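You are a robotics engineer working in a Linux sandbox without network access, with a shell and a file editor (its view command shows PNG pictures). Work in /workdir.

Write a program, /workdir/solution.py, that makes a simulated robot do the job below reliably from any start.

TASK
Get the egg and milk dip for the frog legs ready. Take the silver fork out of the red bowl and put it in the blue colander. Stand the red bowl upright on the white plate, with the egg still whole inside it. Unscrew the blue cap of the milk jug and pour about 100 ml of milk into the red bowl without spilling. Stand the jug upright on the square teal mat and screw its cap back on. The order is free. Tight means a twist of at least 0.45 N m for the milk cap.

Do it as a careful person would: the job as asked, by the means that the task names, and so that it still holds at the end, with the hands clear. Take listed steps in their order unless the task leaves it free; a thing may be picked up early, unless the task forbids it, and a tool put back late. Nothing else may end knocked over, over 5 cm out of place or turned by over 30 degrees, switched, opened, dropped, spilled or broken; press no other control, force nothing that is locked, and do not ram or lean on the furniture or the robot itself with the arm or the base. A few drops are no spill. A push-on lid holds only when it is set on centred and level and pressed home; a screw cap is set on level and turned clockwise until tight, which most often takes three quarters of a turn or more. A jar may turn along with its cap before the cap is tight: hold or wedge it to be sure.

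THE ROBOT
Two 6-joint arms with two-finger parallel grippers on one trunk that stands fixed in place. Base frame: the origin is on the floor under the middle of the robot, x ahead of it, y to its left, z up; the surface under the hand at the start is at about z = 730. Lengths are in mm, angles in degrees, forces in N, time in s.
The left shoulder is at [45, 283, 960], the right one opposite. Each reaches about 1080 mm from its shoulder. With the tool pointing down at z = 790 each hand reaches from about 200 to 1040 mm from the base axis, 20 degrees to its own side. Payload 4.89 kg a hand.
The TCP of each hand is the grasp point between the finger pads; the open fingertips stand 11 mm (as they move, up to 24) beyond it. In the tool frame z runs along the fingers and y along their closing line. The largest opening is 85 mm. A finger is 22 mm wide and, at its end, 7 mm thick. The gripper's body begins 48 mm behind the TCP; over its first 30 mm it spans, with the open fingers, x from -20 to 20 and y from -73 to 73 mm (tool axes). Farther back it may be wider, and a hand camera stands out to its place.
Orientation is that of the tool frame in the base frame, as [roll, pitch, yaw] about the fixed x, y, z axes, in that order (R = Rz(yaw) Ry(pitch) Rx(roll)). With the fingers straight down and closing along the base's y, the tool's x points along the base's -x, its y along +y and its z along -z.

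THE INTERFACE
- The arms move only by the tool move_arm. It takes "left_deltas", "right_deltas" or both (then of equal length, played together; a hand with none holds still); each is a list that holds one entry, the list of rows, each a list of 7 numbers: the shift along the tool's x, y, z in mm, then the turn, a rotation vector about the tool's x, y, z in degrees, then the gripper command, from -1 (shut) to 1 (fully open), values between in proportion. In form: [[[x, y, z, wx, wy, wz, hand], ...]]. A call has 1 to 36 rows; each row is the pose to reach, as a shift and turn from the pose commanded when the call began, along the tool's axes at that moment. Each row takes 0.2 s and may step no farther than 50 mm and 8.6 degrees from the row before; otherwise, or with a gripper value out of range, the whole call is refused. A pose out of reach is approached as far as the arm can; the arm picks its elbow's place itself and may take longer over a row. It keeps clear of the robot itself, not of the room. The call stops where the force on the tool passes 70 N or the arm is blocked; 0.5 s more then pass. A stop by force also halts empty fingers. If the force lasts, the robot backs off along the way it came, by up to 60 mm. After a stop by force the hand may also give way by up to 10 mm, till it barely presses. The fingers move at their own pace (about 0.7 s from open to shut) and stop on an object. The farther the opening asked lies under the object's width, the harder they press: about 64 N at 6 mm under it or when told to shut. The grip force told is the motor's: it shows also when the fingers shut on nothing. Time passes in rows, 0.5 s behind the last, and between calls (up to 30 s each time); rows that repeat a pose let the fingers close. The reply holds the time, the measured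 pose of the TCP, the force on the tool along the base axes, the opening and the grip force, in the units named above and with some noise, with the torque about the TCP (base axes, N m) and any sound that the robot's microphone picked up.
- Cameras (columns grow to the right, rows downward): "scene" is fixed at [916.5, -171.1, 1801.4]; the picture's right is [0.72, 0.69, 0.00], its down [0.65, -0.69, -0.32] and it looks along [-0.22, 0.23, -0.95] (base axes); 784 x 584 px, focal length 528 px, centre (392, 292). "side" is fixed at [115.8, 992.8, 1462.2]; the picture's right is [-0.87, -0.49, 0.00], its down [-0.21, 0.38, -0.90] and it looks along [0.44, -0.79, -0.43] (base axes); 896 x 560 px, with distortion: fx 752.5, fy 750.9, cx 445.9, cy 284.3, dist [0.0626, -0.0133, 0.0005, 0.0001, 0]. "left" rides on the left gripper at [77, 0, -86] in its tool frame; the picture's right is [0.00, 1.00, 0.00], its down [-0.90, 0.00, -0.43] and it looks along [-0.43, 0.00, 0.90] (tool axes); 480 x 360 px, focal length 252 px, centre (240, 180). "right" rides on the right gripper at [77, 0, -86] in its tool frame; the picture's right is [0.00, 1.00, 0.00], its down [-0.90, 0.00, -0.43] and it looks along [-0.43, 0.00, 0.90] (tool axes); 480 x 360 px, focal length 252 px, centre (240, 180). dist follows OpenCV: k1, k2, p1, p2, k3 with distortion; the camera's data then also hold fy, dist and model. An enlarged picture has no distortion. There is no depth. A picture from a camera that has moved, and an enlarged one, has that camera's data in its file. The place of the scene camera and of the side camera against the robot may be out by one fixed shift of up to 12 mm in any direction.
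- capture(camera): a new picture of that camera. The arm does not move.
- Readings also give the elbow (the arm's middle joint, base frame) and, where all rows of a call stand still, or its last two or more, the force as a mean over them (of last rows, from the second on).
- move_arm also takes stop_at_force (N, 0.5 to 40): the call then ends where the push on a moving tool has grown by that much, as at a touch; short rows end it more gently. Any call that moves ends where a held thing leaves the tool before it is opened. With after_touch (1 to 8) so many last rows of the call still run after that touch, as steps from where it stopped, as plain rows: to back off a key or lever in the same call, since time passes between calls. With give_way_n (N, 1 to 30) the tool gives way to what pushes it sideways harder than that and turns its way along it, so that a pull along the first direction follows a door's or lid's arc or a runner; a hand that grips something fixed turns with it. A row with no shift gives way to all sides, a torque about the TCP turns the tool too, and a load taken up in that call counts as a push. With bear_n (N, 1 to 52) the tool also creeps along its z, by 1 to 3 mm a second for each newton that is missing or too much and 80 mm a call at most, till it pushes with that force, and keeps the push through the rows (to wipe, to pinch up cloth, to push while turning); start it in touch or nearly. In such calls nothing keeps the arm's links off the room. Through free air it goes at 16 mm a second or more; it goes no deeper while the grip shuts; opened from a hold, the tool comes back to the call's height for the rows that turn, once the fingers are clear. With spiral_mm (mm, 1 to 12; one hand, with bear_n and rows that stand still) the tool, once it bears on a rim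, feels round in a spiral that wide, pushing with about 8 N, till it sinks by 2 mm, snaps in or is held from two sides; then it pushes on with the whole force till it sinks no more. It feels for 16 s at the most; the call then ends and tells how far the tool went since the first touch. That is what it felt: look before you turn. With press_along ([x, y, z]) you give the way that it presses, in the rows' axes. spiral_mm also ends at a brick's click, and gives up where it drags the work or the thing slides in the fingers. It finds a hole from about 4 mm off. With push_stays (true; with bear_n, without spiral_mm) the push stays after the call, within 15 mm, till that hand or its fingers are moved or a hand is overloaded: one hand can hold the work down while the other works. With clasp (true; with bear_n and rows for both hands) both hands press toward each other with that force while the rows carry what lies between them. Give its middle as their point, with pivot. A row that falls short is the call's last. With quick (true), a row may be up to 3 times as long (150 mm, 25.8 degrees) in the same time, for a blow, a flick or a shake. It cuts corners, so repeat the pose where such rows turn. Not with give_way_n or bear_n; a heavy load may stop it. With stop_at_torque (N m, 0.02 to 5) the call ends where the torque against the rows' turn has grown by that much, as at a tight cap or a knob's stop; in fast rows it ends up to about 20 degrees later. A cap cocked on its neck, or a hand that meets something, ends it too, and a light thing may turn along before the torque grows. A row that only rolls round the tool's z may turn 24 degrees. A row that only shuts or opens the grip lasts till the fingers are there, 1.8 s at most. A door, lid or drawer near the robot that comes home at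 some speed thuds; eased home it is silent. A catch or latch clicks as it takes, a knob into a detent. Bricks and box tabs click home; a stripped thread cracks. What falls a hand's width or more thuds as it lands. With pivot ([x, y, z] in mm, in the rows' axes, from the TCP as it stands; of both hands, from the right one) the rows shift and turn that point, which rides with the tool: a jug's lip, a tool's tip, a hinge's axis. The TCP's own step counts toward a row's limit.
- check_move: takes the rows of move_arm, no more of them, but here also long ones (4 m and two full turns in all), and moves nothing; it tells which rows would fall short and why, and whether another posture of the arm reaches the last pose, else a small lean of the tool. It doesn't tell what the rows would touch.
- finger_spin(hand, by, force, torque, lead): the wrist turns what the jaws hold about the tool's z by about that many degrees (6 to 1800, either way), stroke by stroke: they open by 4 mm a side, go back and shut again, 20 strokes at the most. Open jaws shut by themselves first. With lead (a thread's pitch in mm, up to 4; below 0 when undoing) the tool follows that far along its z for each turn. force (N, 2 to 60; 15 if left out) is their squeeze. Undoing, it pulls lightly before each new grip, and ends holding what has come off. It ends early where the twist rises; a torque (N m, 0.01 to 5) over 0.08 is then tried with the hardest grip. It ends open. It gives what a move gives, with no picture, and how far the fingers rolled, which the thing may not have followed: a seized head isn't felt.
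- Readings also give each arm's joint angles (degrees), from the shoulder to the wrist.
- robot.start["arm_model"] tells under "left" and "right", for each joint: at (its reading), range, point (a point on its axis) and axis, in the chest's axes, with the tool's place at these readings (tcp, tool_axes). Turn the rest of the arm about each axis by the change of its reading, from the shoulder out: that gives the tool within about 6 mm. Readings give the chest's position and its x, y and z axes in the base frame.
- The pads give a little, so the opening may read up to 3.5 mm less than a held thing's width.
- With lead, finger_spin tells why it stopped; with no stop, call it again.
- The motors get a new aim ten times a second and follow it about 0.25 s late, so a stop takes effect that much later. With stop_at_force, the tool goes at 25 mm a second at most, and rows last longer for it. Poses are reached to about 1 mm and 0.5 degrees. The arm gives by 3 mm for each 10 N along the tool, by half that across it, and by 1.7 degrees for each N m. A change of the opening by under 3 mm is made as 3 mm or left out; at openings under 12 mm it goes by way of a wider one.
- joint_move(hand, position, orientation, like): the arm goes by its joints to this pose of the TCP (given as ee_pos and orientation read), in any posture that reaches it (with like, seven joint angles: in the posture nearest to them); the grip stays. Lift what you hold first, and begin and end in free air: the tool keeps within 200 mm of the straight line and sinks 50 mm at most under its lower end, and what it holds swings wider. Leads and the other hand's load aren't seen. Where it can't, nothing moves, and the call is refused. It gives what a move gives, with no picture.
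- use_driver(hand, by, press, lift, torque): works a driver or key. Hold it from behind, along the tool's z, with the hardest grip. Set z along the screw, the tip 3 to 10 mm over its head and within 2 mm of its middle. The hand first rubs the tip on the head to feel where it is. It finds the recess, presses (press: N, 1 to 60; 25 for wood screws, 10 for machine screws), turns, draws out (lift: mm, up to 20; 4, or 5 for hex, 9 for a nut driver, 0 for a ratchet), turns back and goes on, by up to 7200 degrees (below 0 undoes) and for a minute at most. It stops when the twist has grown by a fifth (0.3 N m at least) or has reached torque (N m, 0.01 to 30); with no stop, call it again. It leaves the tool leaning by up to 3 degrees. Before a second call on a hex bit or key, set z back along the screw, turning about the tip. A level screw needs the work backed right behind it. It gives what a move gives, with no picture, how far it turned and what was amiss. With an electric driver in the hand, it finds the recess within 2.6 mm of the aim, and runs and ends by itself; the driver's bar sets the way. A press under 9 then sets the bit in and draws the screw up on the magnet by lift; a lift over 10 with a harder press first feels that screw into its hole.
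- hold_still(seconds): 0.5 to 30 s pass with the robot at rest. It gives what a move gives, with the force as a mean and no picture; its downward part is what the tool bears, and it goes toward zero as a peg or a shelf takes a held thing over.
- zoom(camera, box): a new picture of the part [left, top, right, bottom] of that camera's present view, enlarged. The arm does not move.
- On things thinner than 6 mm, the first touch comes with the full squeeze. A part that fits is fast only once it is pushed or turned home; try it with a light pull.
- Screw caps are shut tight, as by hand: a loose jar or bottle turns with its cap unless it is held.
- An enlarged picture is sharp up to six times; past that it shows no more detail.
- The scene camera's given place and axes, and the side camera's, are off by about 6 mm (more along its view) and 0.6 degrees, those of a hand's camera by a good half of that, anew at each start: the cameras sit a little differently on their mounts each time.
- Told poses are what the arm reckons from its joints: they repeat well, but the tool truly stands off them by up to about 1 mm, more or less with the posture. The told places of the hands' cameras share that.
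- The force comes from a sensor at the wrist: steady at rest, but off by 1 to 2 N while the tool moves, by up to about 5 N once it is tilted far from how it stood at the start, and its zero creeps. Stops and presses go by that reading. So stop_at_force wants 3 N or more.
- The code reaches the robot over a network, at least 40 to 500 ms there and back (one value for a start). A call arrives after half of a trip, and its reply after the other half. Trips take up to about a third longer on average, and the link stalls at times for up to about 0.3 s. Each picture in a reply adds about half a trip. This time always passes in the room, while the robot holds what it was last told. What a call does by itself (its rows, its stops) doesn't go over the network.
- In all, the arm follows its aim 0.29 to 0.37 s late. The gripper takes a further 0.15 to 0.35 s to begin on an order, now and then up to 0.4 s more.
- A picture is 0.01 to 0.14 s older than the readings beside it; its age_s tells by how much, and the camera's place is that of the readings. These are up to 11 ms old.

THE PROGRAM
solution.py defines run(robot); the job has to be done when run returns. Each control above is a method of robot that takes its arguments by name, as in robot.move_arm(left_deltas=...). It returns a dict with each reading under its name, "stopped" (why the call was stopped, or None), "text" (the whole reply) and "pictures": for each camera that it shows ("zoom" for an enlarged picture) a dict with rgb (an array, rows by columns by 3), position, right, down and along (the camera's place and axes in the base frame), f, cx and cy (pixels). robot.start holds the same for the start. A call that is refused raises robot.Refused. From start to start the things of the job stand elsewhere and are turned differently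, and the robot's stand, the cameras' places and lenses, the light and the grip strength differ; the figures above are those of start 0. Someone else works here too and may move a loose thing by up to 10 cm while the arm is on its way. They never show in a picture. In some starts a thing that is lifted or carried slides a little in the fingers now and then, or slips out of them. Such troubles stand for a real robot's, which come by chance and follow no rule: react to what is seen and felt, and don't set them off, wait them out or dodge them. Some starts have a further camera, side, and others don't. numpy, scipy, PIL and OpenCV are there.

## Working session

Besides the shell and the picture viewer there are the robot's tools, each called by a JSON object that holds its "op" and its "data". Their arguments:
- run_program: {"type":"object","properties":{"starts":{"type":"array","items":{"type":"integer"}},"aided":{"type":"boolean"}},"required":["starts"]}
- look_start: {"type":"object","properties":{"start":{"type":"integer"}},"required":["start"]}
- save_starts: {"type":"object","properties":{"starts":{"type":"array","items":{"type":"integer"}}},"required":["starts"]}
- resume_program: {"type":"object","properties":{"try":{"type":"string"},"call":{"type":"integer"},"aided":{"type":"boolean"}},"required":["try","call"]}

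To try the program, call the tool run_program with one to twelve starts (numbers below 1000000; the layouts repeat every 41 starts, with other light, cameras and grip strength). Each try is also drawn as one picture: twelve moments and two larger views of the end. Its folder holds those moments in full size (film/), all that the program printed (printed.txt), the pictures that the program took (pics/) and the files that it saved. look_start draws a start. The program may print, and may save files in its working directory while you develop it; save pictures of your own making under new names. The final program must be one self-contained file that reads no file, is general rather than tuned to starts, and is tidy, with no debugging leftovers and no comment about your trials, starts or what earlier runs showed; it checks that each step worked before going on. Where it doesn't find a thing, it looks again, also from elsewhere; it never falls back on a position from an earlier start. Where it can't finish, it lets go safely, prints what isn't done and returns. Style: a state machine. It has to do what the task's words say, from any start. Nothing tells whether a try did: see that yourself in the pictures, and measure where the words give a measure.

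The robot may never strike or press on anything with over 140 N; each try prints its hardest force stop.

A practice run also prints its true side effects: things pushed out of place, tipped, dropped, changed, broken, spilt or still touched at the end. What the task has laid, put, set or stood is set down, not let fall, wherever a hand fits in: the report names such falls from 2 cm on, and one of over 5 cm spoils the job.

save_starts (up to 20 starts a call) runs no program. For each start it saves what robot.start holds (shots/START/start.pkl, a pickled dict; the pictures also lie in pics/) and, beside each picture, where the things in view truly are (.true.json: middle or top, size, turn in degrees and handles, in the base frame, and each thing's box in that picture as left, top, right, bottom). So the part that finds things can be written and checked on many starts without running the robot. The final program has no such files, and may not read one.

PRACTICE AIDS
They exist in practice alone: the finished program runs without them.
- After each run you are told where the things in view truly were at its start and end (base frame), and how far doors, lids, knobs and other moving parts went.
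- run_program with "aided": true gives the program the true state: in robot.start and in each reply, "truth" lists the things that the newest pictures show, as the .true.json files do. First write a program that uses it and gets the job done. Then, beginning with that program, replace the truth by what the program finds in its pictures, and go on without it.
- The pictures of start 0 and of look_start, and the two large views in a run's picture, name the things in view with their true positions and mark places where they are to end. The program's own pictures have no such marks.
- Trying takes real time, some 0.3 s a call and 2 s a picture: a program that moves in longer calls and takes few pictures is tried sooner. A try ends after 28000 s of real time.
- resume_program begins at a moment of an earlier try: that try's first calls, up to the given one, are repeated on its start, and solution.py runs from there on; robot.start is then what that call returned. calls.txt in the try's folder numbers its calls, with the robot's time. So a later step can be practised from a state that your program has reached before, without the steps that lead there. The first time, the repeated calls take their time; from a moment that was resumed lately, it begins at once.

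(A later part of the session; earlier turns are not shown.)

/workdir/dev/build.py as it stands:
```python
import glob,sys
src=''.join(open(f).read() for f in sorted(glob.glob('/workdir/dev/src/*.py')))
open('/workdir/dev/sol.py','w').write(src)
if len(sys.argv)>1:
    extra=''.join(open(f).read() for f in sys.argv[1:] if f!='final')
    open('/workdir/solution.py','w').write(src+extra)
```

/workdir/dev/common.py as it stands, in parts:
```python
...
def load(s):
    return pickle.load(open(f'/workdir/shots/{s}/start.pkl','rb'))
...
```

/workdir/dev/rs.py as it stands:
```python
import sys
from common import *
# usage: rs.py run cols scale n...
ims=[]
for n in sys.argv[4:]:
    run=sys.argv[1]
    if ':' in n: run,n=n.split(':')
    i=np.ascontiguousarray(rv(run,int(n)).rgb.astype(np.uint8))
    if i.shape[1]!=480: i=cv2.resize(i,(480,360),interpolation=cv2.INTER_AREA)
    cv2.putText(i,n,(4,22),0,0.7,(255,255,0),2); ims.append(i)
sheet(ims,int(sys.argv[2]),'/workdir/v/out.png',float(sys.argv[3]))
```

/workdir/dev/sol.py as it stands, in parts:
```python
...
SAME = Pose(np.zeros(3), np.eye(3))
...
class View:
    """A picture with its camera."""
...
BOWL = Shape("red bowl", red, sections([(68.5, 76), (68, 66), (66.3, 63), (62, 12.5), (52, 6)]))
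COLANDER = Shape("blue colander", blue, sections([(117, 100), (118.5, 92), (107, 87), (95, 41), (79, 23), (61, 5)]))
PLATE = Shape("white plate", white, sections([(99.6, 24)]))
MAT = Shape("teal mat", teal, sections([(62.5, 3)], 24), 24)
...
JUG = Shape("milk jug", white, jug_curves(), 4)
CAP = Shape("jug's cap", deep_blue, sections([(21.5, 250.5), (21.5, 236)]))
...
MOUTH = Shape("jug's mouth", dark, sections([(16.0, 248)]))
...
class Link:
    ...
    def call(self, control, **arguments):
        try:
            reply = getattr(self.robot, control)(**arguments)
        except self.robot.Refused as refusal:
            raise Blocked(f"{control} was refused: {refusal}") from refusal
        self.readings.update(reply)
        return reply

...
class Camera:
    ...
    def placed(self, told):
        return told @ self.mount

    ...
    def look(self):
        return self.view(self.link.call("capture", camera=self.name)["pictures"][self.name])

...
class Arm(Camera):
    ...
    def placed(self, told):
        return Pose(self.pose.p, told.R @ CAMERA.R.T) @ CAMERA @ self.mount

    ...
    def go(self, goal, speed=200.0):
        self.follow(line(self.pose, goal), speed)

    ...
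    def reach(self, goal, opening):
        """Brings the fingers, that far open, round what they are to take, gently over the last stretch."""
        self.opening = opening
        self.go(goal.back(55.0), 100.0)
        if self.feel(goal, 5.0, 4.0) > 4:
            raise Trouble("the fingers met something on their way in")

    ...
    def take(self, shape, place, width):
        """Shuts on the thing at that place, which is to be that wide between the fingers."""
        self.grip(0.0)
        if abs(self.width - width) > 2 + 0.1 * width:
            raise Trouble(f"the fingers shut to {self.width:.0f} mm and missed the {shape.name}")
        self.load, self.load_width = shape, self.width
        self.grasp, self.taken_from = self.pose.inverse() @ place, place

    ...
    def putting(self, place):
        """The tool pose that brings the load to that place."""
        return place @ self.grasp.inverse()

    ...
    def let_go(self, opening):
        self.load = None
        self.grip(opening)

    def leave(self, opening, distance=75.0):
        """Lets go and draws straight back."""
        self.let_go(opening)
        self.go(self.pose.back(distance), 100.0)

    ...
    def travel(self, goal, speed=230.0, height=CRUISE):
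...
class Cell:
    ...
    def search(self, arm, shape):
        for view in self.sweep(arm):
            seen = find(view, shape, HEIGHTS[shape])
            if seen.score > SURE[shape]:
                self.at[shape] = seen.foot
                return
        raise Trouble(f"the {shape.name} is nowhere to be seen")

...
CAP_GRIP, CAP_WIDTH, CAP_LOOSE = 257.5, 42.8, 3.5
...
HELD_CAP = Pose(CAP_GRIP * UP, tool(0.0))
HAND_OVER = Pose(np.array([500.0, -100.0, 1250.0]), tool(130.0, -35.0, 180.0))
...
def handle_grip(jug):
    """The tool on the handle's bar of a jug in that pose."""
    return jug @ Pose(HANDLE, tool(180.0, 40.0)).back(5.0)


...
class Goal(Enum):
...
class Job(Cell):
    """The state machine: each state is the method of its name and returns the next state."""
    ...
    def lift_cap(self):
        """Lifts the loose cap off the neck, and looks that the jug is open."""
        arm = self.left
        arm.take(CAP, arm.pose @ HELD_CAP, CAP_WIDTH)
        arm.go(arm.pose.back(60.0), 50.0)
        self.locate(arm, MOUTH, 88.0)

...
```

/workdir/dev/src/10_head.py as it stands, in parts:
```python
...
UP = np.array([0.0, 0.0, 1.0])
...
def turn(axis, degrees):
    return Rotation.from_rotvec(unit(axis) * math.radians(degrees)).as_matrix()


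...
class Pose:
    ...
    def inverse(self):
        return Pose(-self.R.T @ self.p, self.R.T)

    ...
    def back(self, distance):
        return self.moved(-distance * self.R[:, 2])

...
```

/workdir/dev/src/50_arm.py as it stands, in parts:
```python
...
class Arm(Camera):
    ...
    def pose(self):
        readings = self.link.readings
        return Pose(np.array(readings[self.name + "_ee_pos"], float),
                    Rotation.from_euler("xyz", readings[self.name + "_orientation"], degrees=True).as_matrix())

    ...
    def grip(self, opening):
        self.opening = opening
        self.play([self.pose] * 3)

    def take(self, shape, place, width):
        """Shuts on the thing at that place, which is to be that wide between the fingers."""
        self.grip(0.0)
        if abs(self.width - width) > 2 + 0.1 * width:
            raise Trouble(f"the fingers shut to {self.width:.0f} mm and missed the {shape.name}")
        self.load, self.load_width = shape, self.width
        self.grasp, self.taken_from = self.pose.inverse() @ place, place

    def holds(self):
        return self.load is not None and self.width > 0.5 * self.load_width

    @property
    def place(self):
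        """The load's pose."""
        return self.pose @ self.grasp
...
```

```bash
cd /workdir/dev; cat > mkres.py <<'EOF'
# usage: mkres.py run nleft nright nscene  -> prints _K dict for resume hooks
import sys,pickle,glob,numpy as np,sol
run=sys.argv[1]
out={}
for name,n in zip(("left","right","scene"),sys.argv[2:]):
    pic,p,R=pickle.load(open(glob.glob(f'/workdir/runs/{run}*/v{int(n):03d}.pkl')[0],'rb'))
    told=sol.View(pic).pose
    K=told.inverse()@sol.Pose(p,R)
    out[name]=(K.p.tolist(),K.R.tolist())
print("_K =",out)
EOF
grep -n "zoom right" /workdir/runs/038_start54/log.txt | tail -2; python3 mkres.py 038_start54 215 98 198; ls /workdir/runs/038_start54/v09*
```

```text
97:97 t230.0 zoom right zoom<zoom<glance<_glance2<locate<fork_is_laid
98:98 t230.0 zoom right zoom<zoom<fork_is_laid<lay_fork<run<run
_K = {'left': ([1.8236756565544283, 0.37362062614556635, -2.709011487969633], [[0.9999978800345212, -0.0006298347871067952, 0.0019604169468031753], [0.0006149819933337846, 0.9999711750738215, 0.007567748583855106], [-0.0019651268692474715, -0.007566526919367495, 0.9999694425065029]]), 'right': ([2.8734073415672015, -2.8712530813713784, 1.3518844764391815], [[0.9999951700042957, -0.0008534649216327449, 0.002988572519484879], [0.0008569528352480356, 0.9999989530402882, -0.0011659974981053324], [-0.0029875742526060496, 0.001168552932036363, 0.9999948544288256]]), 'scene': ([7.751094523363378, 3.3595013187139102, -1.1365336640924397], [[1.0000000000000013, 2.3209307632854824e-16, 1.0426751392613203e-16], [2.3209307632854824e-16, 1.0000000000000002, -3.2417056932516696e-16], [1.0426751392613203e-16, -3.2417056932516696e-16, 1.0000000000000016]])}
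/workdir/runs/038_start54/v091.pkl
/workdir/runs/038_start54/v097.pkl
/workdir/runs/038_start54/v098.pkl
```

```bash
cd /workdir/dev; (python3 mkres.py 038_start54 215 98 198; cat <<'EOF'

def _mounts(j):
    for cam in (j.left, j.right, j.scene):
        pic = j.link.call("capture", camera=cam.name)["pictures"][cam.name]
        told = View(pic).pose
        K = Pose(np.array(_K[cam.name][0]), np.array(_K[cam.name][1]))
        cam.mount = cam.placed(told).inverse() @ told @ K
        cam.whole = cam.look()

def run(robot):
    j = Job(robot)
    _mounts(j)
    j.surveyed = True
    j.done = {Goal.BOWL, Goal.FORK, Goal.JUG, Goal.MILK}
    j.jug_top = MOUTH
    j.at = {MAT: np.array([511.4, 136.7, 730.0]), PLATE: np.array([369.0, -60, 730]), BOWL: np.array([369.4, -59.8, 736.3]),
            COLANDER: np.array([868.0, 42.4, 730]), MOUTH: np.array([513.7, 139.3, 734.0])}
    l, r = j.left, j.right
    l.opening = r.opening = 0.0
    l.load, l.load_width, l.grasp = CAP, 42.8, HELD_CAP
    l.taken_from = l.pose
    r.load, r.load_width, r.grasp = JUG, 15.7, handle_grip(SAME).inverse()
    r.taken_from = r.place
    j.run()
EOF
) > res1.py; python3 build.py dbg.py res1.py; python3 -c "
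import ast;ast.parse(open('/workdir/solution.py').read())"; grep -n "HELD_CAP" sol.py
```

```text
993:HELD_CAP = Pose(CAP_GRIP * UP, tool(0.0))
1363:        arm.take(CAP, arm.pose @ HELD_CAP, CAP_WIDTH)
1479:        arm.travel(arm.putting(grip.back(85.0) @ HELD_CAP))
1568:        right.travel(right.putting(HAND_OVER @ HELD_CAP))
1569:        grip = right.place @ HELD_CAP @ Pose(31 * UP, turn([1, 1, 0], 180.0))
1572:        left.take(CAP, grip @ HELD_CAP, CAP_WIDTH)
```

{"op": "resume_program", "data": {"try": "038_start54", "call": 218}}

```text
start 54: the program ran to its end; ended at 676 s after 100 calls; force stops 0; side effects: none; picture: runs/039_start54/film.png
truly, at the start (base frame, mm): fork middle [895.0, -245.0, 877.0], turned 85.0 degrees; colander middle [870.0, 41.0, 780.0], turned -90.0 degrees; red bowl middle [907.0, -270.0, 861.0], turned -90.0 degrees; dinner plate middle [369.0, -60.0, 742.0], turned -3.0 degrees; milk jug middle [906.0, 232.0, 854.0], turned -66.0 degrees; silicone trivet middle [511.0, 136.0, 732.0], turned -37.0 degrees; hot plate plug middle [550.0, -662.0, 812.0], turned -180.0 degrees; tongs middle [335.0, -415.0, 745.0], turned -90.0 degrees; dial middle [560.0, 400.0, 778.0], turned to 0.0 degrees (shut 0.0, open 355.0)
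truly, at the end (base frame, mm): fork middle [863.0, 42.0, 762.0], turned -165.0 degrees; colander middle [870.0, 41.0, 780.0], turned -90.0 degrees; red bowl middle [369.0, -61.0, 775.0], turned -89.0 degrees; dinner plate middle [369.0, -60.0, 742.0], turned -4.0 degrees; milk jug middle [516.0, 140.0, 858.0], turned -94.0 degrees; silicone trivet middle [512.0, 135.0, 732.0], turned -37.0 degrees; hot plate plug middle [550.0, -662.0, 812.0], turned -180.0 degrees; tongs middle [335.0, -415.0, 745.0], turned -90.0 degrees
truly, parts that move: dial turns from 0 (shut) to 355 (open) degrees: 0 at the start, 0 to 0 on the way, 0 at the end; kitchen scale tare button slides from 0 (shut) to 2 (open) mm: -0 at the start, -0 to -0 on the way, -0 at the end; heat knob turns from 0 (shut) to 240 (open) degrees: 0 at the start, 0 to 0 on the way, 0 at the end
SCREW_ON: the cap has slid in the fingers, and is left on the neck to be taken anew
FETCH_CAP: the fallen cap is nowhere to be seen
FETCH_CAP: the fallen cap is nowhere to be seen
FETCH_CAP: the fallen cap is nowhere to be seen
FETCH_CAP: the fallen cap is nowhere to be seen
FETCH_CAP: the fallen cap is nowhere to be seen
Not done: the cap tight again
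```

```bash
cd /workdir/runs/039_start54; sed -n 1,36p log.txt | cut -c1-230; cat seen.txt | head; ls *.pkl | head -20
```

```text
1 t473.1 capture left look<__init__<__init__<__init__<__init__<_init2
2 t473.1 capture right look<__init__<__init__<__init__<__init__<_init2
3 t473.1 capture scene look<__init__<__init__<__init__<_init2<run
4 t473.1 capture left _mounts<run<<module><_run_code<_run_module_as_main
5 t473.1 capture left look<_mounts<run<<module><_run_code<_run_module_as_main
6 t473.1 capture right _mounts<run<<module><_run_code<_run_module_as_main
7 t473.1 capture right look<_mounts<run<<module><_run_code<_run_module_as_main
8 t473.1 capture scene _mounts<run<<module><_run_code<_run_module_as_main
9 t473.1 capture scene look<_mounts<run<<module><_run_code<_run_module_as_main
10 t479.2 move_arm  play<follow<travel<locate<screw_on<run left p[572, 121, 1091] w41.0 g56.2 F[-0.2, -0.3, 0.3] M[0.03, -0.01, -0.01]
11 t479.2 zoom left zoom<zoom<glance<_glance2<locate<screw_on
12 t481.8 move_arm  play<follow<travel<screw_on<run<run left p[514, 140, 1080] w41.0 g56.2 F[0.4, -0.2, 0.2] M[0.06, 0.06, -0.01]
13 t481.8 zoom left zoom<zoom<screw_on<run<run<<module>
14 t485.8 move_arm  play<follow<go<lower<screw_on<run left p[516, 140, 1013] w45.2 g34.2 F[-0.3, -0.2, 0.1] M[0.04, -0.03, 0.0]
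15 t489.2 move_arm  play<feel<lower<screw_on<run<run left p[516, 139, 992] w45.2 g34.2 F[-0.6, 0.4, 1.2] M[0.0, -0.04, -0.02] STOP stopped in row 13 (left hand): the force on the tool changed by as much as was asked; the commanded
16 t493.3 move_arm  play<wriggle<screw_on<run<run<<module> left p[514, 142, 985] w45.2 g34.7 F[-0.2, 1.1, 0.5] M[0.0, -0.02, 0.0] STOP stopped in row 3 (left hand): it sank and bears again, or is held from two sides; the commanded
17 t499.6 move_arm  play<grip<let_go<screw_on<run<run left p[515, 144, 987] w58.5 g0.1 F[2.1, 6.3, 3.2] M[0.04, 0.0, -0.01]
18 t501.6 move_arm  play<grip<let_go<recover<run<run left p[515, 142, 987] w74.5 g0.5 F[1.0, 1.3, 2.4] M[-0.06, 0.1, 0.0]
19 t504.1 move_arm  play<follow<go<recover<run<run left p[514, 143, 1036] w73.3 g0.1 F[0.2, -0.4, -0.1] M[0.06, 0.03, -0.02] heard=thud || heard: thud
20 t506.2 move_arm  play<follow<travel<recover<run<run left p[514, 143, 1090] w85.1 g0.1 F[0.1, -0.5, 0.0] M[0.07, 0.01, -0.02]
21 t509.9 move_arm  play<follow<travel<recover<run<run left p[361, 520, 1170] w85.1 g0.0 F[0.3, -0.3, 0.3] M[0.06, 0.04, -0.01]
22 t513.8 move_arm  play<follow<travel<fetch_cap<run<run left p[555, 127, 1107] w85.1 g0.1 F[0.5, 0.0, 0.5] M[0.0, 0.08, 0.0]
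23 t513.8 capture left look<fetch_cap<run<run<<module><_run_code
24 t516.3 move_arm  play<grip<let_go<leave<fetch_cap<run right p[474, 103, 919] w47.5 g0.0 F[-1.2, -1.3, -0.9] M[0.2, -0.13, 0.05]
25 t518.8 move_arm  play<follow<go<leave<fetch_cap<run right p[430, 64, 968] w47.5 g0.0 F[-1.4, -0.6, -1.4] M[0.17, -0.19, -0.03]
26 t521.2 move_arm  play<follow<travel<fetch_cap<run<run right p[431, 64, 1090] w85.1 g0.1 F[-1.4, -0.9, -1.0] M[0.17, -0.15, -0.01]
27 t525.5 move_arm  play<follow<travel<fetch_cap<run<run right p[360, -520, 1169] w85.1 g0.1 F[0.7, 0.4, 0.4] M[-0.06, 0.1, 0.01]
28 t529.3 move_arm  play<follow<travel<sweep<search<locate left p[361, 520, 1171] w85.1 g0.0 F[0.3, -0.5, 0.4] M[0.06, 0.05, -0.02]
29 t529.3 capture scene look<sweep<search<locate<over_loose_cap<fetch_cap
30 t533.0 move_arm  play<follow<travel<sweep<search<locate left p[358, 258, 1177] w85.1 g0.0 F[0.3, 1.0, 0.6] M[-0.13, 0.05, -0.06]
31 t533.0 capture left look<sweep<search<locate<over_loose_cap<fetch_cap
32 t537.0 move_arm  play<follow<travel<sweep<search<locate left p[383, -87, 1178] w85.1 g0.0 F[0.1, 1.1, 0.2] M[-0.15, 0.01, -0.04]
33 t537.0 capture left look<sweep<search<locate<over_loose_cap<fetch_cap
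34 t540.9 move_arm  play<follow<travel<sweep<search<locate left p[672, -103, 1178] w85.1 g0.1 F[0.0, 0.8, 0.3] M[-0.1, -0.02, -0.04]
35 t540.9 capture left look<sweep<search<locate<over_loose_cap<fetch_cap
36 t545.0 move_arm  play<follow<travel<sweep<search<locate left p[658, 255, 1178] w85.1 g0.1 F[0.0, 0.1, 0.4] M[-0.01, -0.04, -0.02]
11 left jug's mouth [513.7, 139.3, 734.0] -> [513.9, 139.5, 734.0] 
13 cap in fingers score 0.47 [-1.2 -0.1 29.7]
v001.pkl
v002.pkl
v003.pkl
v005.pkl
v007.pkl
v009.pkl
v011.pkl
v013.pkl
v023.pkl
v029.pkl
v031.pkl
v033.pkl
v035.pkl
v037.pkl
v042.pkl
v044.pkl
v046.pkl
v048.pkl
v050.pkl
v052.pkl
```

View /workdir/runs/039_start54/film.png

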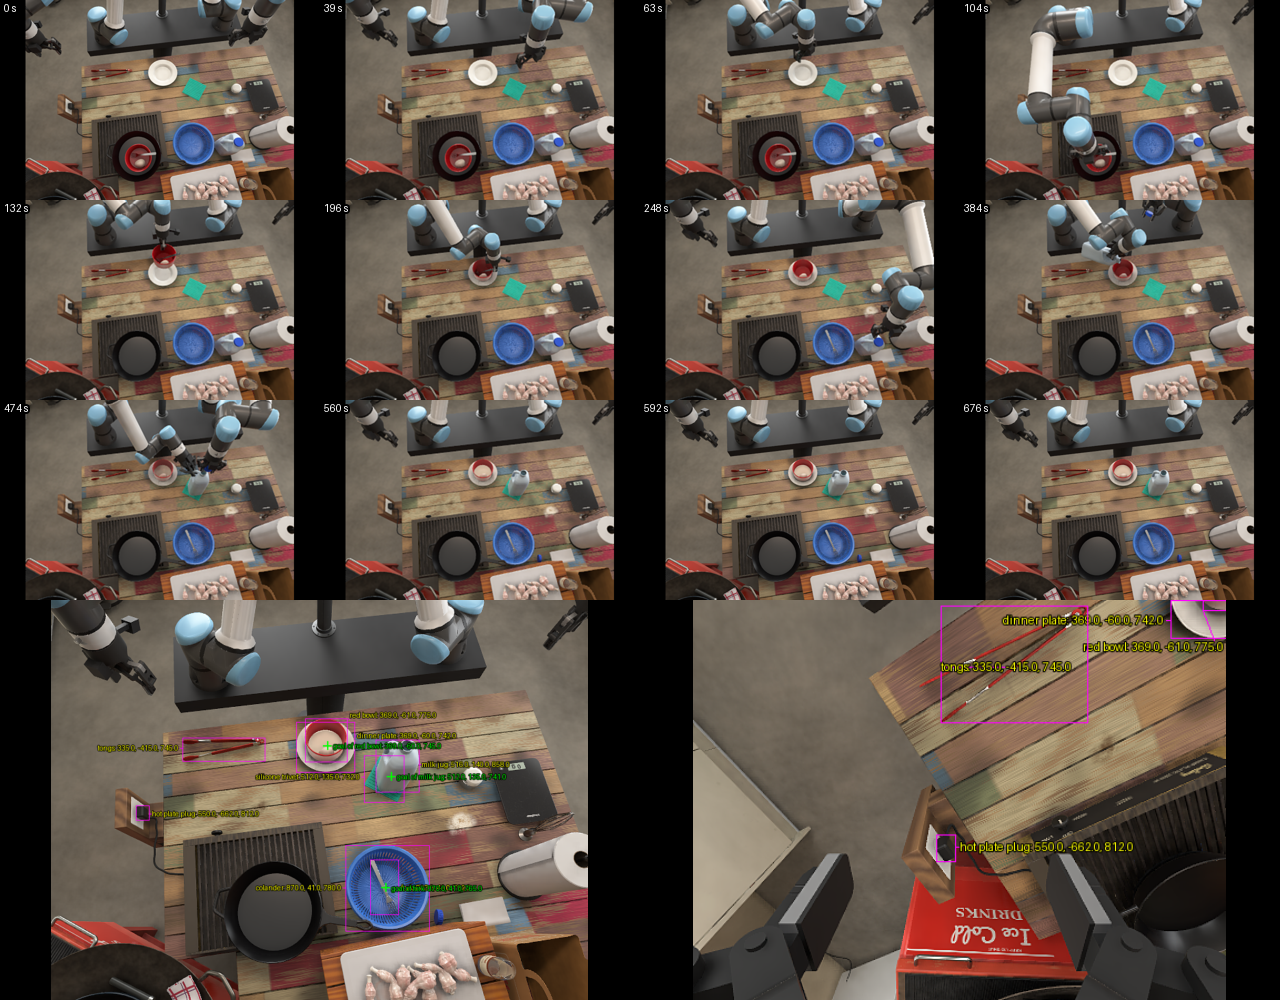

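```bash
cd /workdir/dev; python3 rs.py 039_start54 3 0.9 1 11 13 038_start54:140 038_start54:149 038_start54:204; sed -n 128,150p ../runs/038_start54/log.txt | cut -c1-200
```

```text
128 t296.3 move_arm  play<feel<reach<hold_jug<run<run right p[469, 102, 920] w47.1 g0.1 F[-1.6, -1.0, -0.3] M[0.12, -0.12, 0.02]
129 t298.4 move_arm  play<grip<take<hold_jug<run<run right p[469, 102, 920] w15.6 g63.7 F[-2.1, -0.2, -0.7] M[0.23, -0.01, 0.11]
130 t298.4 zoom left zoom<zoom<glance<_glance2<locate<reach_cap
131 t301.1 move_arm  play<follow<travel<reach_cap<unscrew<run left p[511, 136, 1078] w85.1 g0.1 F[0.4, -0.1, 0.2] M[0.03, 0.03, 0.0]
132 t301.1 zoom left zoom<zoom<glance<_glance2<still_there<reach_cap
133 t303.6 move_arm  play<follow<go<reach<reach_cap<unscrew left p[512, 136, 1047] w62.3 g0.1 F[-0.2, 0.2, 0.0] M[-0.02, -0.04, 0.01]
134 t307.1 move_arm  play<feel<reach<reach_cap<unscrew<run left p[512, 136, 992] w62.3 g0.0 F[-0.2, -0.1, 0.5] M[0.02, -0.03, 0.0]
135 t343.1 finger_spin  spin<unscrew<run<run<<module><_run_code left p[508, 139, 1002] w42.6 g62.4 F[-0.3, -0.1, 0.1] M[0.03, -0.06, -0.02] STOP it has come off its thread and is still held fingers ro
136 t344.6 move_arm  play<grip<take<lift_cap<unscrew<run left p[508, 139, 1002] w42.6 g62.8 F[-0.6, -0.1, -0.1] M[0.01, -0.1, -0.01]
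137 t347.7 move_arm  play<follow<go<lift_cap<unscrew<run left p[508, 139, 1062] w42.6 g62.9 F[-0.3, -0.1, 0.0] M[0.02, -0.05, -0.02]
138 t349.7 move_arm  play<follow<travel<locate<lift_cap<unscrew left p[508, 139, 1089] w42.6 g62.5 F[-0.3, 0.2, -0.2] M[-0.03, -0.04, -0.02]
139 t355.6 move_arm  play<follow<travel<locate<lift_cap<unscrew left p[570, 118, 1091] w42.2 g60.5 F[-0.6, 0.1, 0.1] M[-0.01, -0.06, 0.0]
140 t355.6 zoom left zoom<zoom<glance<_glance2<locate<lift_cap
141 t360.0 move_arm  play<follow<travel<pour<run<run left p[359, 520, 1170] w42.2 g60.7 F[-0.1, -0.4, 0.5] M[0.07, -0.01, -0.01]
142 t360.0 zoom scene zoom<glance<_glance2<was_moved<pour<run
143 t363.9 move_arm  play<follow<go<carry_jug<pour<run right p[469, 102, 1038] w15.6 g64.9 F[-1.5, -1.5, -3.9] M[0.06, 0.01, 0.05]
144 t369.2 move_arm  play<follow<carry_jug<pour<run<run right p[309, -154, 1046] w15.6 g64.2 F[0.8, 0.9, -3.4] M[0.09, -0.04, 0.01]
145 t373.6 move_arm  play<follow<travel<pour<run<run left p[225, 94, 1101] w42.2 g59.4 F[0.2, 1.6, 0.2] M[-0.17, 0.0, -0.12]
146 t373.6 zoom left zoom<zoom<glance<_glance2<pour<run
147 t373.6 zoom left zoom<zoom<glance<_glance2<still_there<pour
148 t377.1 move_arm  play<follow<tip<pour<run<run right p[311, -154, 976] w15.6 g63.4 F[1.2, 0.6, -2.6] M[0.17, 0.01, 0.02]
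149 t377.1 capture left look<regard_jug<pour<run<run<<module>
150 t377.1 zoom left zoom<zoom<gauge<dose<pour<run
```

View /workdir/v/out.png

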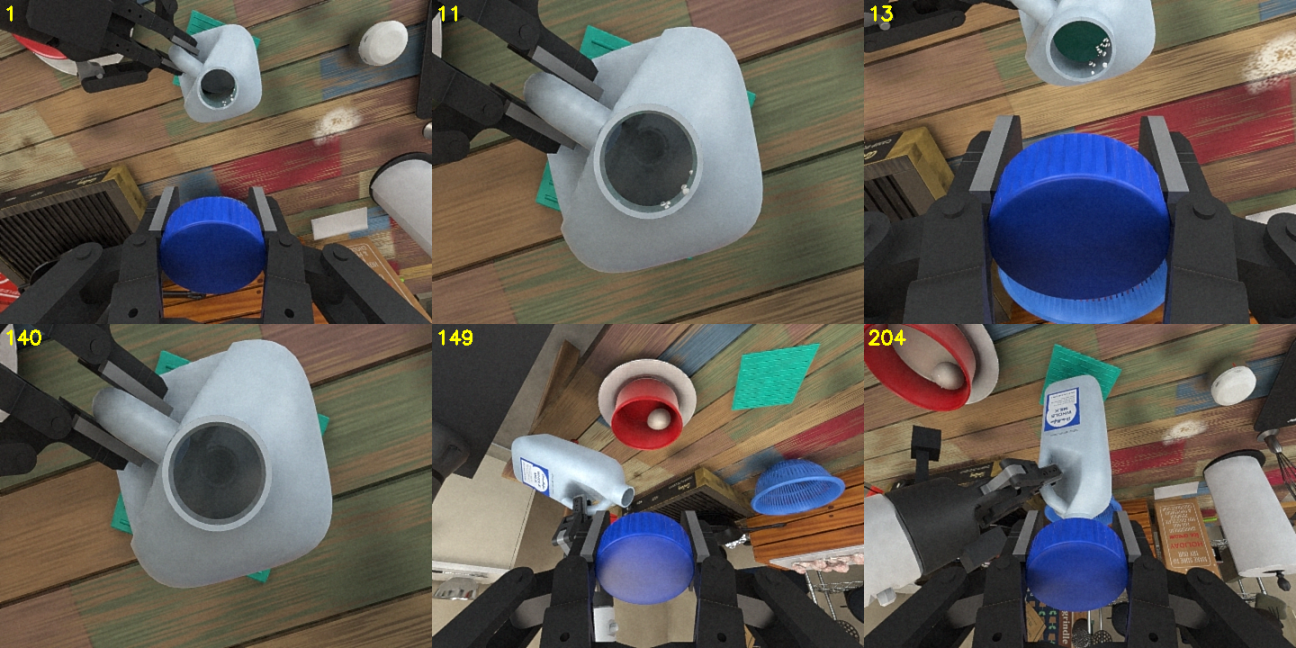

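```bash
cd /workdir/runs; python3 - <<'EOF'
import glob,re
n=0
for d in sorted(glob.glob('*/log.txt')):
    L=open(d).read().split('\n')
    seq=[];on=False
    for l in L:
        if 'finger_spin' in l and 'come off' in l: on=True; seq=[]
        m=re.search(r'^(\d+) t([\d.]+) (\S+) +(\S+) left p\S+ \S+ \S+ w([\d.]+) g([\d.]+)',l)
        if on and m:
            if 'let_go' in l: break
            seq.append((int(m[1]),float(m[2]),float(m[5]),float(m[6]),m[4]))
    if len(seq)>6:
        s='';last=None
        for k,(c,t,w,g,nm) in enumerate(seq):
            if last is None or abs(w-last)>0.05: s+=f' [{k}]{w}/{g:.0f}'
            last=w
        print(d.split('/')[0],len(seq),s)
EOF
```

```text
019_start0 28  [0]42.3/63 [27]62.4/0
019_start9 21  [0]42.5/51 [20]63.1/0
020_start1 18  [0]42.8/67 [4]42.5/65 [11]42.2/63 [17]61.9/0
020_start2 20  [0]42.4/58
020_start3 18  [0]42.4/60 [17]62.4/0
020_start4 17  [0]42.5/58 [16]62.8/0
020_start5 18  [0]42.9/58 [17]62.4/0
020_start6 16  [0]42.5/59 [15]62.4/0
021_start10 17  [0]42.8/57 [4]42.3/54 [10]42.0/52 [16]62.4/0
021_start11 15  [0]42.8/55 [14]63.6/0
021_start12 17  [0]42.8/55 [16]63.1/0
021_start123 17  [0]42.4/57 [11]41.9/55 [16]62.4/0
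021_start13 15  [0]42.2/50 [14]62.4/0
021_start14 17  [0]42.5/63 [16]62.3/0
021_start15 17  [0]42.7/60 [9]42.5/59 [16]62.4/0
021_start16 17  [0]42.4/60 [16]62.0/0
021_start2 17  [0]42.4/59 [16]62.4/0
021_start7 30  [0]42.8/54 [4]42.4/52 [29]62.0/0
021_start8 17  [0]42.8/62 [16]63.6/0
021_start82 18  [0]42.3/59 [17]62.6/0
023_start17 17  [0]42.3/53
023_start18 16  [0]42.3/60
023_start19 16  [0]42.9/56
023_start20 17  [0]42.9/51
023_start21 22  [0]42.9/66 [4]42.4/64 [12]41.9/61
023_start22 17  [0]42.9/67
023_start23 17  [0]42.7/54
023_start24 14  [0]42.8/66 [5]42.4/64
023_start25 16  [0]42.6/60
023_start26 17  [0]42.4/49
023_start27 18  [0]42.3/50
023_start28 16  [0]42.9/64 [6]42.3/62
024_start29 17  [0]42.5/48
024_start30 15  [0]42.3/50 [10]42.0/47
024_start31 22  [0]42.5/52
024_start32 17  [0]42.5/59
024_start33 18  [0]42.9/52
024_start34 17  [0]42.3/57
024_start35 18  [0]42.9/54 [4]42.4/52
024_start36 16  [0]42.2/55
024_start37 18  [0]42.7/48
024_start38 17  [0]42.3/58
024_start39 16  [0]42.7/49 [4]42.3/46
024_start40 20  [0]42.4/52 [17]42.0/50
025_start6 45  [0]42.5/59 [7]62.4/0
025_start7 14  [0]42.8/53
026_start10 9  [0]42.8/59 [4]42.3/54 [7]62.1/0 [8]0.0/47
026_start6 9  [0]42.5/59 [7]62.4/0 [8]0.0/43
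026_start7 14  [0]42.8/54 [6]42.4/52 [12]62.0/0 [13]0.0/40
026_start8 9  [0]42.8/62 [7]62.8/0 [8]0.0/51
030_start3 14  [0]42.4/61
030_start6 9  [0]42.5/58 [7]62.0/0 [8]0.0/45
030_start8 9  [0]42.8/62 [7]62.4/0 [8]0.0/52
035_start42 16  [0]42.8/49
035_start53 26  [0]42.8/64
038_start54 57  [0]42.6/62 [4]42.2/60 [9]41.4/56 [10]41.0/56 [13]42.9/61 [15]42.6/60 [16]44.5/37 [23]44.8/27 [27]44.5/30 [55]43.7/54 [56]44.1/37
```

```bash
cd /workdir/dev; ls ../runs/038_start54/v2*.pkl | xargs -n1 basename | tr '\n' ' '; ls ../runs/038_start54/pics | tail -40 | tr '\n' ' '; python3 rs.py 038_start54 3 0.9 222 233 244 255 266 039_start54:23
```

```text
v203.pkl v204.pkl v209.pkl v211.pkl v212.pkl v213.pkl v215.pkl v220.pkl v222.pkl v230.pkl v233.pkl v241.pkl v244.pkl v252.pkl v255.pkl v263.pkl v266.pkl 228_zoom.json 228_zoom.png 231_zoom.json 231_zoom.png 236_zoom.json 236_zoom.png 241_zoom.json 241_zoom.png 242_left.json 242_left.png 248_zoom.json 248_zoom.png 250_zoom.json 250_zoom.png 251_zoom.json 251_zoom.png 252_zoom.json 252_zoom.png 254_zoom.json 254_zoom.png 260_zoom.json 260_zoom.png 262_zoom.json 262_zoom.png 271_zoom.json 271_zoom.png 274_zoom.json 274_zoom.png 283_zoom.json 283_zoom.png 286_zoom.json 286_zoom.png 295_zoom.json 295_zoom.png 298_zoom.json 298_zoom.png 307_zoom.json 307_zoom.png 310_zoom.json 310_zoom.png 
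```

View /workdir/v/out.png

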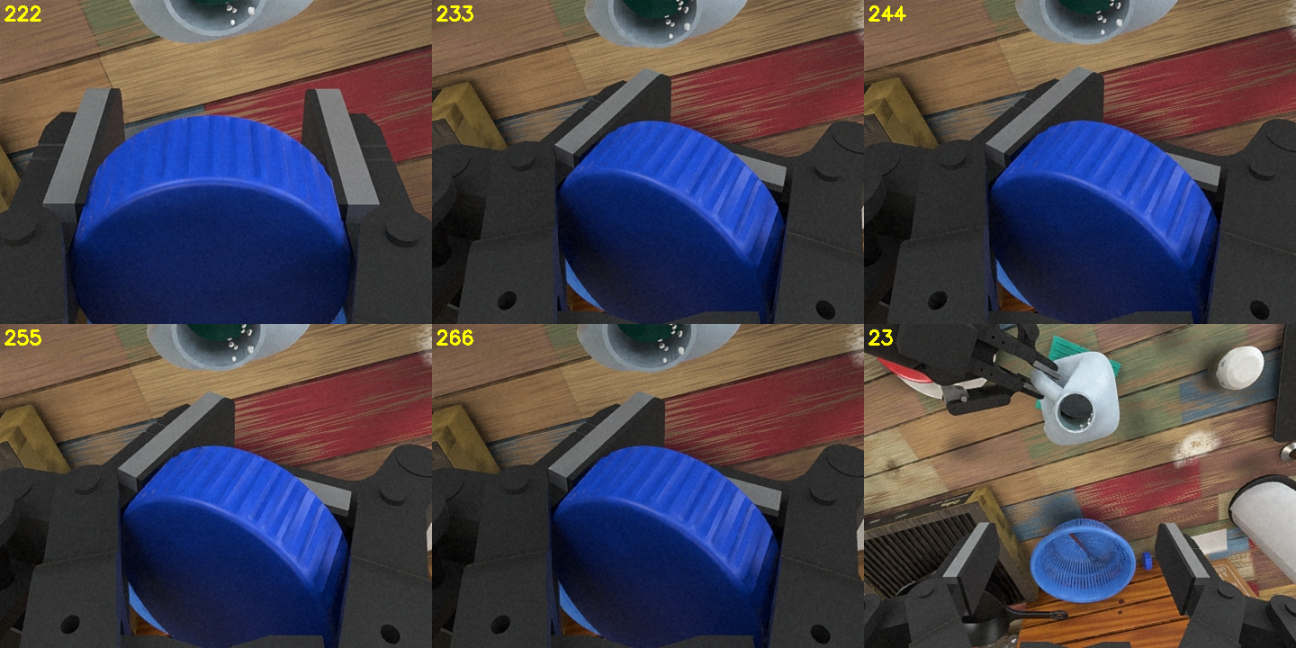

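```bash
cd /workdir/dev; python3 - <<'EOF'
import re
p='src/50_arm.py'; s=open(p).read()
s=s.replace('''        self.load, self.load_width = shape, self.width
        self.grasp, self.taken_from = self.pose.inverse() @ place, place

    def holds(self):
        return self.load is not None and self.width > 0.5 * self.load_width
''','''        self.load, self.load_width = shape, self.width
        self.grasp, self.taken_from = self.pose.inverse() @ place, place
        if shape is CAP:
            self.grip(self.width - 3.5)  # told to shut, the fingertips would curl over a cap that slides inward

    def holds(self):
        pressing = self.link.readings[self.name + "_gripper_force"] > 4
        return self.load is not None and pressing and self.width > 0.5 * self.load_width
''')
open(p,'w').write(s)
s=open('res1.py').read()
s=s.replace("j.done = {Goal.BOWL, Goal.FORK, Goal.JUG, Goal.MILK}","j.done = {Goal.BOWL, Goal.FORK, Goal.JUG}").replace("MOUTH: np.array([513.7, 139.3, 734.0])","MOUTH: np.array([511.9, 136.0, 734.3])")
s=s.replace("""    l.load, l.load_width, l.grasp = CAP, 42.8, HELD_CAP
    l.taken_from = l.pose
""","").replace("    j.run()","    j.lift_cap()\n    j.run()")
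open('res2.py','w').write(s)
EOF
tail -18 res2.py; python3 build.py dbg.py res2.py
```

```text
        K = Pose(np.array(_K[cam.name][0]), np.array(_K[cam.name][1]))
        cam.mount = cam.placed(told).inverse() @ told @ K
        cam.whole = cam.look()

def run(robot):
    j = Job(robot)
    _mounts(j)
    j.surveyed = True
    j.done = {Goal.BOWL, Goal.FORK, Goal.JUG}
    j.jug_top = MOUTH
    j.at = {MAT: np.array([511.4, 136.7, 730.0]), PLATE: np.array([369.0, -60, 730]), BOWL: np.array([369.4, -59.8, 736.3]),
            COLANDER: np.array([868.0, 42.4, 730]), MOUTH: np.array([511.9, 136.0, 734.3])}
    l, r = j.left, j.right
    l.opening = r.opening = 0.0
    r.load, r.load_width, r.grasp = JUG, 15.7, handle_grip(SAME).inverse()
    r.taken_from = r.place
    j.lift_cap()
    j.run()
```

{"op": "resume_program", "data": {"try": "038_start54", "call": 135}}

```text
start 54: the program ran to its end; ended at 555 s after 115 calls; force stops 0; side effects: none; picture: runs/040_start54/film.png
truly, at the start (base frame, mm): fork middle [895.0, -245.0, 877.0], turned 85.0 degrees; colander middle [870.0, 41.0, 780.0], turned -90.0 degrees; red bowl middle [907.0, -270.0, 861.0], turned -90.0 degrees; dinner plate middle [369.0, -60.0, 742.0], turned -3.0 degrees; milk jug middle [906.0, 232.0, 854.0], turned -66.0 degrees; silicone trivet middle [511.0, 136.0, 732.0], turned -37.0 degrees; hot plate plug middle [550.0, -662.0, 812.0], turned -180.0 degrees; tongs middle [335.0, -415.0, 745.0], turned -90.0 degrees; dial middle [560.0, 400.0, 778.0], turned to 0.0 degrees (shut 0.0, open 355.0)
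truly, at the end (base frame, mm): fork middle [863.0, 42.0, 762.0], turned -165.0 degrees; colander middle [870.0, 41.0, 780.0], turned -90.0 degrees; red bowl middle [369.0, -61.0, 775.0], turned -89.0 degrees; dinner plate middle [369.0, -60.0, 742.0], turned -4.0 degrees; milk jug middle [508.0, 135.0, 858.0], turned -97.0 degrees; silicone trivet middle [511.0, 135.0, 732.0], turned -37.0 degrees; hot plate plug middle [550.0, -662.0, 812.0], turned -180.0 degrees; tongs middle [335.0, -415.0, 745.0], turned -90.0 degrees
truly, parts that move: dial turns from 0 (shut) to 355 (open) degrees: 0 at the start, 0 to 0 on the way, 0 at the end; kitchen scale tare button slides from 0 (shut) to 2 (open) mm: -0 at the start, -0 to -0 on the way, -0 at the end; heat knob turns from 0 (shut) to 240 (open) degrees: 0 at the start, 0 to 0 on the way, 0 at the end
Poured about 98 ml.
The dip is ready.
```

```bash
cd /workdir/runs/040_start54; grep -E " left p" log.txt | cut -c1-210; cat seen.txt | grep -E "fingers"; grep -E "capture left|zoom<zoom<screw" log.txt | cut -c1-80
```

```text
10 t348.5 move_arm  play<grip<take<lift_cap<run<<module> left p[508, 139, 1002] w42.6 g62.7 F[-0.3, 0.0, 0.1] M[0.0, -0.05, -0.02]
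11 t350.0 move_arm  play<grip<take<lift_cap<run<<module> left p[508, 139, 1002] w42.6 g22.1 F[-0.2, 0.0, 0.1] M[0.0, -0.04, -0.02]
12 t353.1 move_arm  play<follow<go<lift_cap<run<<module> left p[508, 139, 1062] w42.6 g21.9 F[-0.3, 0.0, -0.5] M[-0.01, -0.05, -0.02]
13 t355.1 move_arm  play<follow<travel<locate<lift_cap<run left p[508, 139, 1090] w42.6 g22.1 F[0.0, -0.1, -0.1] M[0.02, -0.01, -0.02]
14 t361.1 move_arm  play<follow<travel<locate<lift_cap<run left p[570, 118, 1091] w42.6 g22.0 F[-0.3, 0.1, 0.2] M[-0.02, -0.03, -0.01]
16 t365.5 move_arm  play<follow<travel<pour<run<run left p[361, 521, 1170] w42.6 g21.7 F[-0.5, -0.4, -0.1] M[0.05, -0.09, -0.01]
20 t379.7 move_arm  play<follow<travel<pour<run<run left p[214, 80, 1106] w42.6 g21.2 F[0.6, 1.4, 0.1] M[-0.15, 0.05, -0.14]
71 t437.5 move_arm  play<follow<travel<pour<run<run left p[361, 519, 1169] w42.6 g22.0 F[0.0, -0.4, 0.1] M[0.05, -0.02, 0.0]
76 t452.2 move_arm  play<follow<travel<mat_under<return_jug<run left p[358, 185, 1093] w42.6 g21.2 F[0.7, 1.5, 0.6] M[-0.17, 0.09, -0.15]
84 t470.8 move_arm  play<follow<travel<locate<check_jug_on_mat<return_jug left p[553, 127, 1098] w42.6 g21.5 F[-0.2, 0.3, -0.1] M[-0.05, -0.02, -0.01]
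86 t473.2 move_arm  play<follow<travel<locate<find_jug<hold_jug left p[550, 128, 1098] w42.6 g21.5 F[-0.1, 0.1, -0.5] M[-0.02, -0.02, -0.01]
94 t486.7 move_arm  play<follow<travel<locate<screw_on<run left p[564, 123, 1091] w42.6 g21.7 F[-0.5, -0.4, 0.2] M[0.06, -0.06, 0.0]
96 t489.4 move_arm  play<follow<travel<screw_on<run<run left p[505, 143, 1079] w42.6 g22.0 F[0.2, -0.1, 0.0] M[0.03, 0.03, -0.02]
98 t492.3 move_arm  play<follow<go<lower<screw_on<run left p[508, 139, 1023] w42.6 g21.6 F[0.3, 0.2, 0.0] M[-0.03, 0.04, 0.01]
99 t496.4 move_arm  play<feel<lower<screw_on<run<run left p[507, 139, 996] w42.6 g21.8 F[0.6, 0.9, 1.2] M[-0.1, 0.1, -0.02] STOP stopped in row 17 (left hand): the force on the tool changed by as much as was as
100 t498.5 move_arm  play<grip<let_go<screw_on<run<run left p[507, 139, 996] w55.5 g0.1 F[0.1, 0.3, 0.7] M[-0.04, 0.01, -0.02]
101 t500.4 move_arm  play<follow<go<screw_on<run<run left p[505, 142, 995] w55.5 g0.0 F[0.1, -0.4, 0.6] M[0.07, 0.0, 0.0]
102 t530.8 finger_spin  spin<screw_on<run<run<<module><_run_code left p[505, 139, 994] w62.3 g0.1 F[0.3, 0.2, 0.1] M[-0.02, 0.05, -0.01] STOP the twist at the wrist rose to the torque asked for fingers rolled=2
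103 t532.3 move_arm  play<grip<let_go<leave<screw_on<run left p[505, 139, 994] w65.7 g0.1 F[0.4, -0.5, 0.0] M[0.08, 0.06, -0.01]
104 t534.8 move_arm  play<follow<go<leave<screw_on<run left p[507, 139, 1069] w65.7 g0.0 F[0.5, 0.0, 0.3] M[0.01, 0.07, -0.03]
107 t542.0 move_arm  play<follow<travel<locate<screw_on<run left p[547, 129, 1108] w85.1 g0.0 F[-0.5, -0.2, 0.2] M[0.02, -0.07, -0.02]
109 t546.3 move_arm  play<follow<travel<review<run<run left p[361, 520, 1171] w85.1 g0.0 F[0.2, -0.1, 0.2] M[0.02, 0.01, -0.01]
24 jug in fingers score 0.73 swing 1 handle [-2. -0. -2.]
78 jug in fingers score 0.58 swing 1 handle [  0.2  -0.  -10. ]
97 cap in fingers score 0.76 [-2.1  2.2 -0.4]
1 t343.1 capture left look<__init__<__init__<__init__<__init__<_init2
4 t343.1 capture left _mounts<run<<module><_run_code<_run_module_as_main
5 t343.1 capture left look<_mounts<run<<module><_run_code<_run_module_as_main
24 t383.2 capture left look<regard_jug<pour<run<run<<module>
78 t452.2 capture left look<regard_jug<return_jug<run<run<<module>
97 t489.4 zoom left zoom<zoom<screw_on<run<run<<module>
```

```bash
cd /workdir/dev; sed -n 76,96p ../runs/040_start54/log.txt | cut -c1-150; sed -n 216,228p ../runs/040_start54/calls.txt; grep mouth ../runs/040_start54/seen.txt | tail -4; python3 - <<'EOF'
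s=open('res1.py').read()
head=s[:s.index('def run(robot)')]
open('reshead.py','w').write(head+'''
def _job(robot):
    j = Job(robot)
    _mounts(j)
    j.surveyed = True
    j.done = {Goal.BOWL, Goal.FORK, Goal.JUG, Goal.MILK}
    j.jug_top = MOUTH
    j.at = {MAT: np.array([511.4, 136.7, 730.0]), PLATE: np.array([369.0, -60, 730]), BOWL: np.array([369.4, -59.8, 736.3]),
            COLANDER: np.array([868.0, 42.4, 730]), MOUTH: np.array([507.0, 139.3, 734.0])}
    l = j.left
    l.opening = 39.1
    l.load, l.load_width, l.grasp = CAP, 42.6, HELD_CAP
    l.taken_from = l.pose
    return j

def _to_right(j):
    l, r = j.left, j.right
    r.leave(47.0); r.travel(r.rest); l.travel(l.rest)
    g = HAND_OVER @ Pose(31 * UP, turn([1, 1, 0], 180.0))
    l.travel(l.putting(g @ HELD_CAP))
    r.travel(HAND_OVER.back(90)); r.reach(HAND_OVER, 62.0); r.take(CAP, HAND_OVER @ HELD_CAP, CAP_WIDTH)
    l.let_go(62.0)
    return g
''')
open('res3.py','w').write('''
def run(robot):
    j = _job(robot)
    l, r = j.left, j.right
    g = _to_right(j)
    l.go(g.back(-27.0), 50.0)
    l.take(CAP, l.pose @ HELD_CAP, CAP_WIDTH)
    r.leave(62.0); r.travel(r.rest); l.travel(l.rest)
    j.run()
''')
EOF
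python3 build.py dbg.py reshead.py res3.py
```

```text
76 t452.2 move_arm  play<follow<travel<mat_under<return_jug<run left p[358, 185, 1093] w42.6 g21.2 F[0.7, 1.5, 0.6] M[-0.17, 0.09, -0.15]
77 t452.2 zoom left zoom<zoom<glance<_glance2<mat_under<return_jug
78 t452.2 capture left look<regard_jug<return_jug<run<run<<module>
79 t458.0 move_arm  play<follow<go<lower<set_jug_down<return_jug right p[468, 104, 957] w15.6 g63.3 F[-1.1, -1.3, -3.4] M[0.09, 0.01, 0.08]
80 t462.8 move_arm  play<feel<lower<set_jug_down<return_jug<run right p[469, 104, 922] w15.6 g63.2 F[-1.3, -1.0, -3.1] M[0.04, -0.05, 0.02] STOP stopp
81 t464.9 move_arm  play<grip<let_go<leave<set_jug_down<return_jug right p[469, 104, 922] w47.5 g0.1 F[-1.5, -0.7, -0.8] M[0.12, -0.15, 0.0]
82 t467.4 move_arm  play<follow<go<leave<set_jug_down<return_jug right p[425, 66, 968] w47.5 g0.0 F[-1.1, -0.9, -0.9] M[0.15, -0.1, 0.02]
83 t467.4 zoom left zoom<zoom<glance<_glance2<mat_under<check_jug_on_mat
84 t470.8 move_arm  play<follow<travel<locate<check_jug_on_mat<return_jug left p[553, 127, 1098] w42.6 g21.5 F[-0.2, 0.3, -0.1] M[-0.05, -0.02, -0.01]
85 t470.8 zoom left zoom<zoom<glance<_glance2<locate<check_jug_on_mat
86 t473.2 move_arm  play<follow<travel<locate<find_jug<hold_jug left p[550, 128, 1098] w42.6 g21.5 F[-0.1, 0.1, -0.5] M[-0.02, -0.02, -0.01]
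87 t473.2 zoom left zoom<zoom<glance<_glance2<locate<find_jug
88 t473.2 zoom left zoom<zoom<find_jug<hold_jug<run<run
89 t476.3 move_arm  play<follow<hold_jug<run<run<<module> right p[427, 70, 964] w47.5 g0.0 F[-1.6, -0.7, -0.4] M[0.11, -0.12, -0.02]
90 t476.3 zoom left zoom<zoom<glance<_glance2<still_there<hold_jug
91 t478.7 move_arm  play<follow<go<reach<hold_jug<run right p[435, 77, 955] w47.5 g0.0 F[-1.7, -0.8, -1.0] M[0.15, -0.19, -0.02]
92 t482.2 move_arm  play<feel<reach<hold_jug<run<run right p[467, 105, 919] w47.5 g0.0 F[-0.9, -1.0, -1.2] M[0.18, -0.14, 0.05]
93 t484.5 move_arm  play<grip<take<hold_jug<run<run right p[467, 105, 919] w15.6 g64.0 F[-0.8, -2.0, -0.8] M[0.18, -0.12, 0.04]
94 t486.7 move_arm  play<follow<travel<locate<screw_on<run left p[564, 123, 1091] w42.6 g21.7 F[-0.5, -0.4, 0.2] M[0.06, -0.06, 0.0]
95 t486.7 zoom left zoom<zoom<glance<_glance2<locate<screw_on
96 t489.4 move_arm  play<follow<travel<screw_on<run<run left p[505, 143, 1079] w42.6 g22.0 F[0.2, -0.1, 0.0] M[0.03, 0.03, -0.02]
216 464.9 s move_arm
217 467.4 s move_arm
218 467.8 s zoom
219 470.8 s move_arm
220 471.1 s zoom
221 473.2 s move_arm
222 473.5 s zoom
223 474.0 s zoom
224 476.3 s move_arm
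225 476.6 s zoom
226 478.7 s move_arm
227 482.2 s move_arm
228 484.5 s move_arm
85 left jug's mouth [510.3, 140.3, 734.0] -> [506.3, 141.7, 734.0] 
87 left jug's mouth [506.3, 141.7, 734.0] -> [506.7, 141.5, 734.0] 
90 left jug's mouth [506.7, 141.5, 734.0] -> [506.7, 141.5, 734.0] 
95 left jug's mouth [506.7, 141.5, 734.0] -> [505.3, 142.3, 734.0] 
```

{"op": "resume_program", "data": {"try": "040_start54", "call": 220}}

```text
start 54: the program ran to its end; ended at 670 s after 79 calls; force stops 0; side effects: none; picture: runs/041_start54/film.png
truly, at the start (base frame, mm): fork middle [895.0, -245.0, 877.0], turned 85.0 degrees; colander middle [870.0, 41.0, 780.0], turned -90.0 degrees; red bowl middle [907.0, -270.0, 861.0], turned -90.0 degrees; dinner plate middle [369.0, -60.0, 742.0], turned -3.0 degrees; milk jug middle [906.0, 232.0, 854.0], turned -66.0 degrees; silicone trivet middle [511.0, 136.0, 732.0], turned -37.0 degrees; hot plate plug middle [550.0, -662.0, 812.0], turned -180.0 degrees; tongs middle [335.0, -415.0, 745.0], turned -90.0 degrees; dial middle [560.0, 400.0, 778.0], turned to 0.0 degrees (shut 0.0, open 355.0)
truly, at the end (base frame, mm): fork middle [863.0, 42.0, 762.0], turned -165.0 degrees; colander middle [870.0, 41.0, 780.0], turned -90.0 degrees; red bowl middle [369.0, -61.0, 775.0], turned -89.0 degrees; dinner plate middle [369.0, -60.0, 742.0], turned -4.0 degrees; milk jug middle [527.0, 150.0, 858.0], turned -95.0 degrees; silicone trivet middle [511.0, 135.0, 732.0], turned -37.0 degrees; hot plate plug middle [550.0, -662.0, 812.0], turned -180.0 degrees; tongs middle [335.0, -415.0, 745.0], turned -90.0 degrees; milk cap middle [527.0, 150.0, 977.0], turned 176.0 degrees
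truly, parts that move: dial turns from 0 (shut) to 355 (open) degrees: 0 at the start, 0 to 0 on the way, 0 at the end; kitchen scale tare button slides from 0 (shut) to 2 (open) mm: -0 at the start, -0 to -0 on the way, -0 at the end
SCREW_ON: the cap has slid in the fingers, and is left on the neck to be taken anew
The dip is ready.
```

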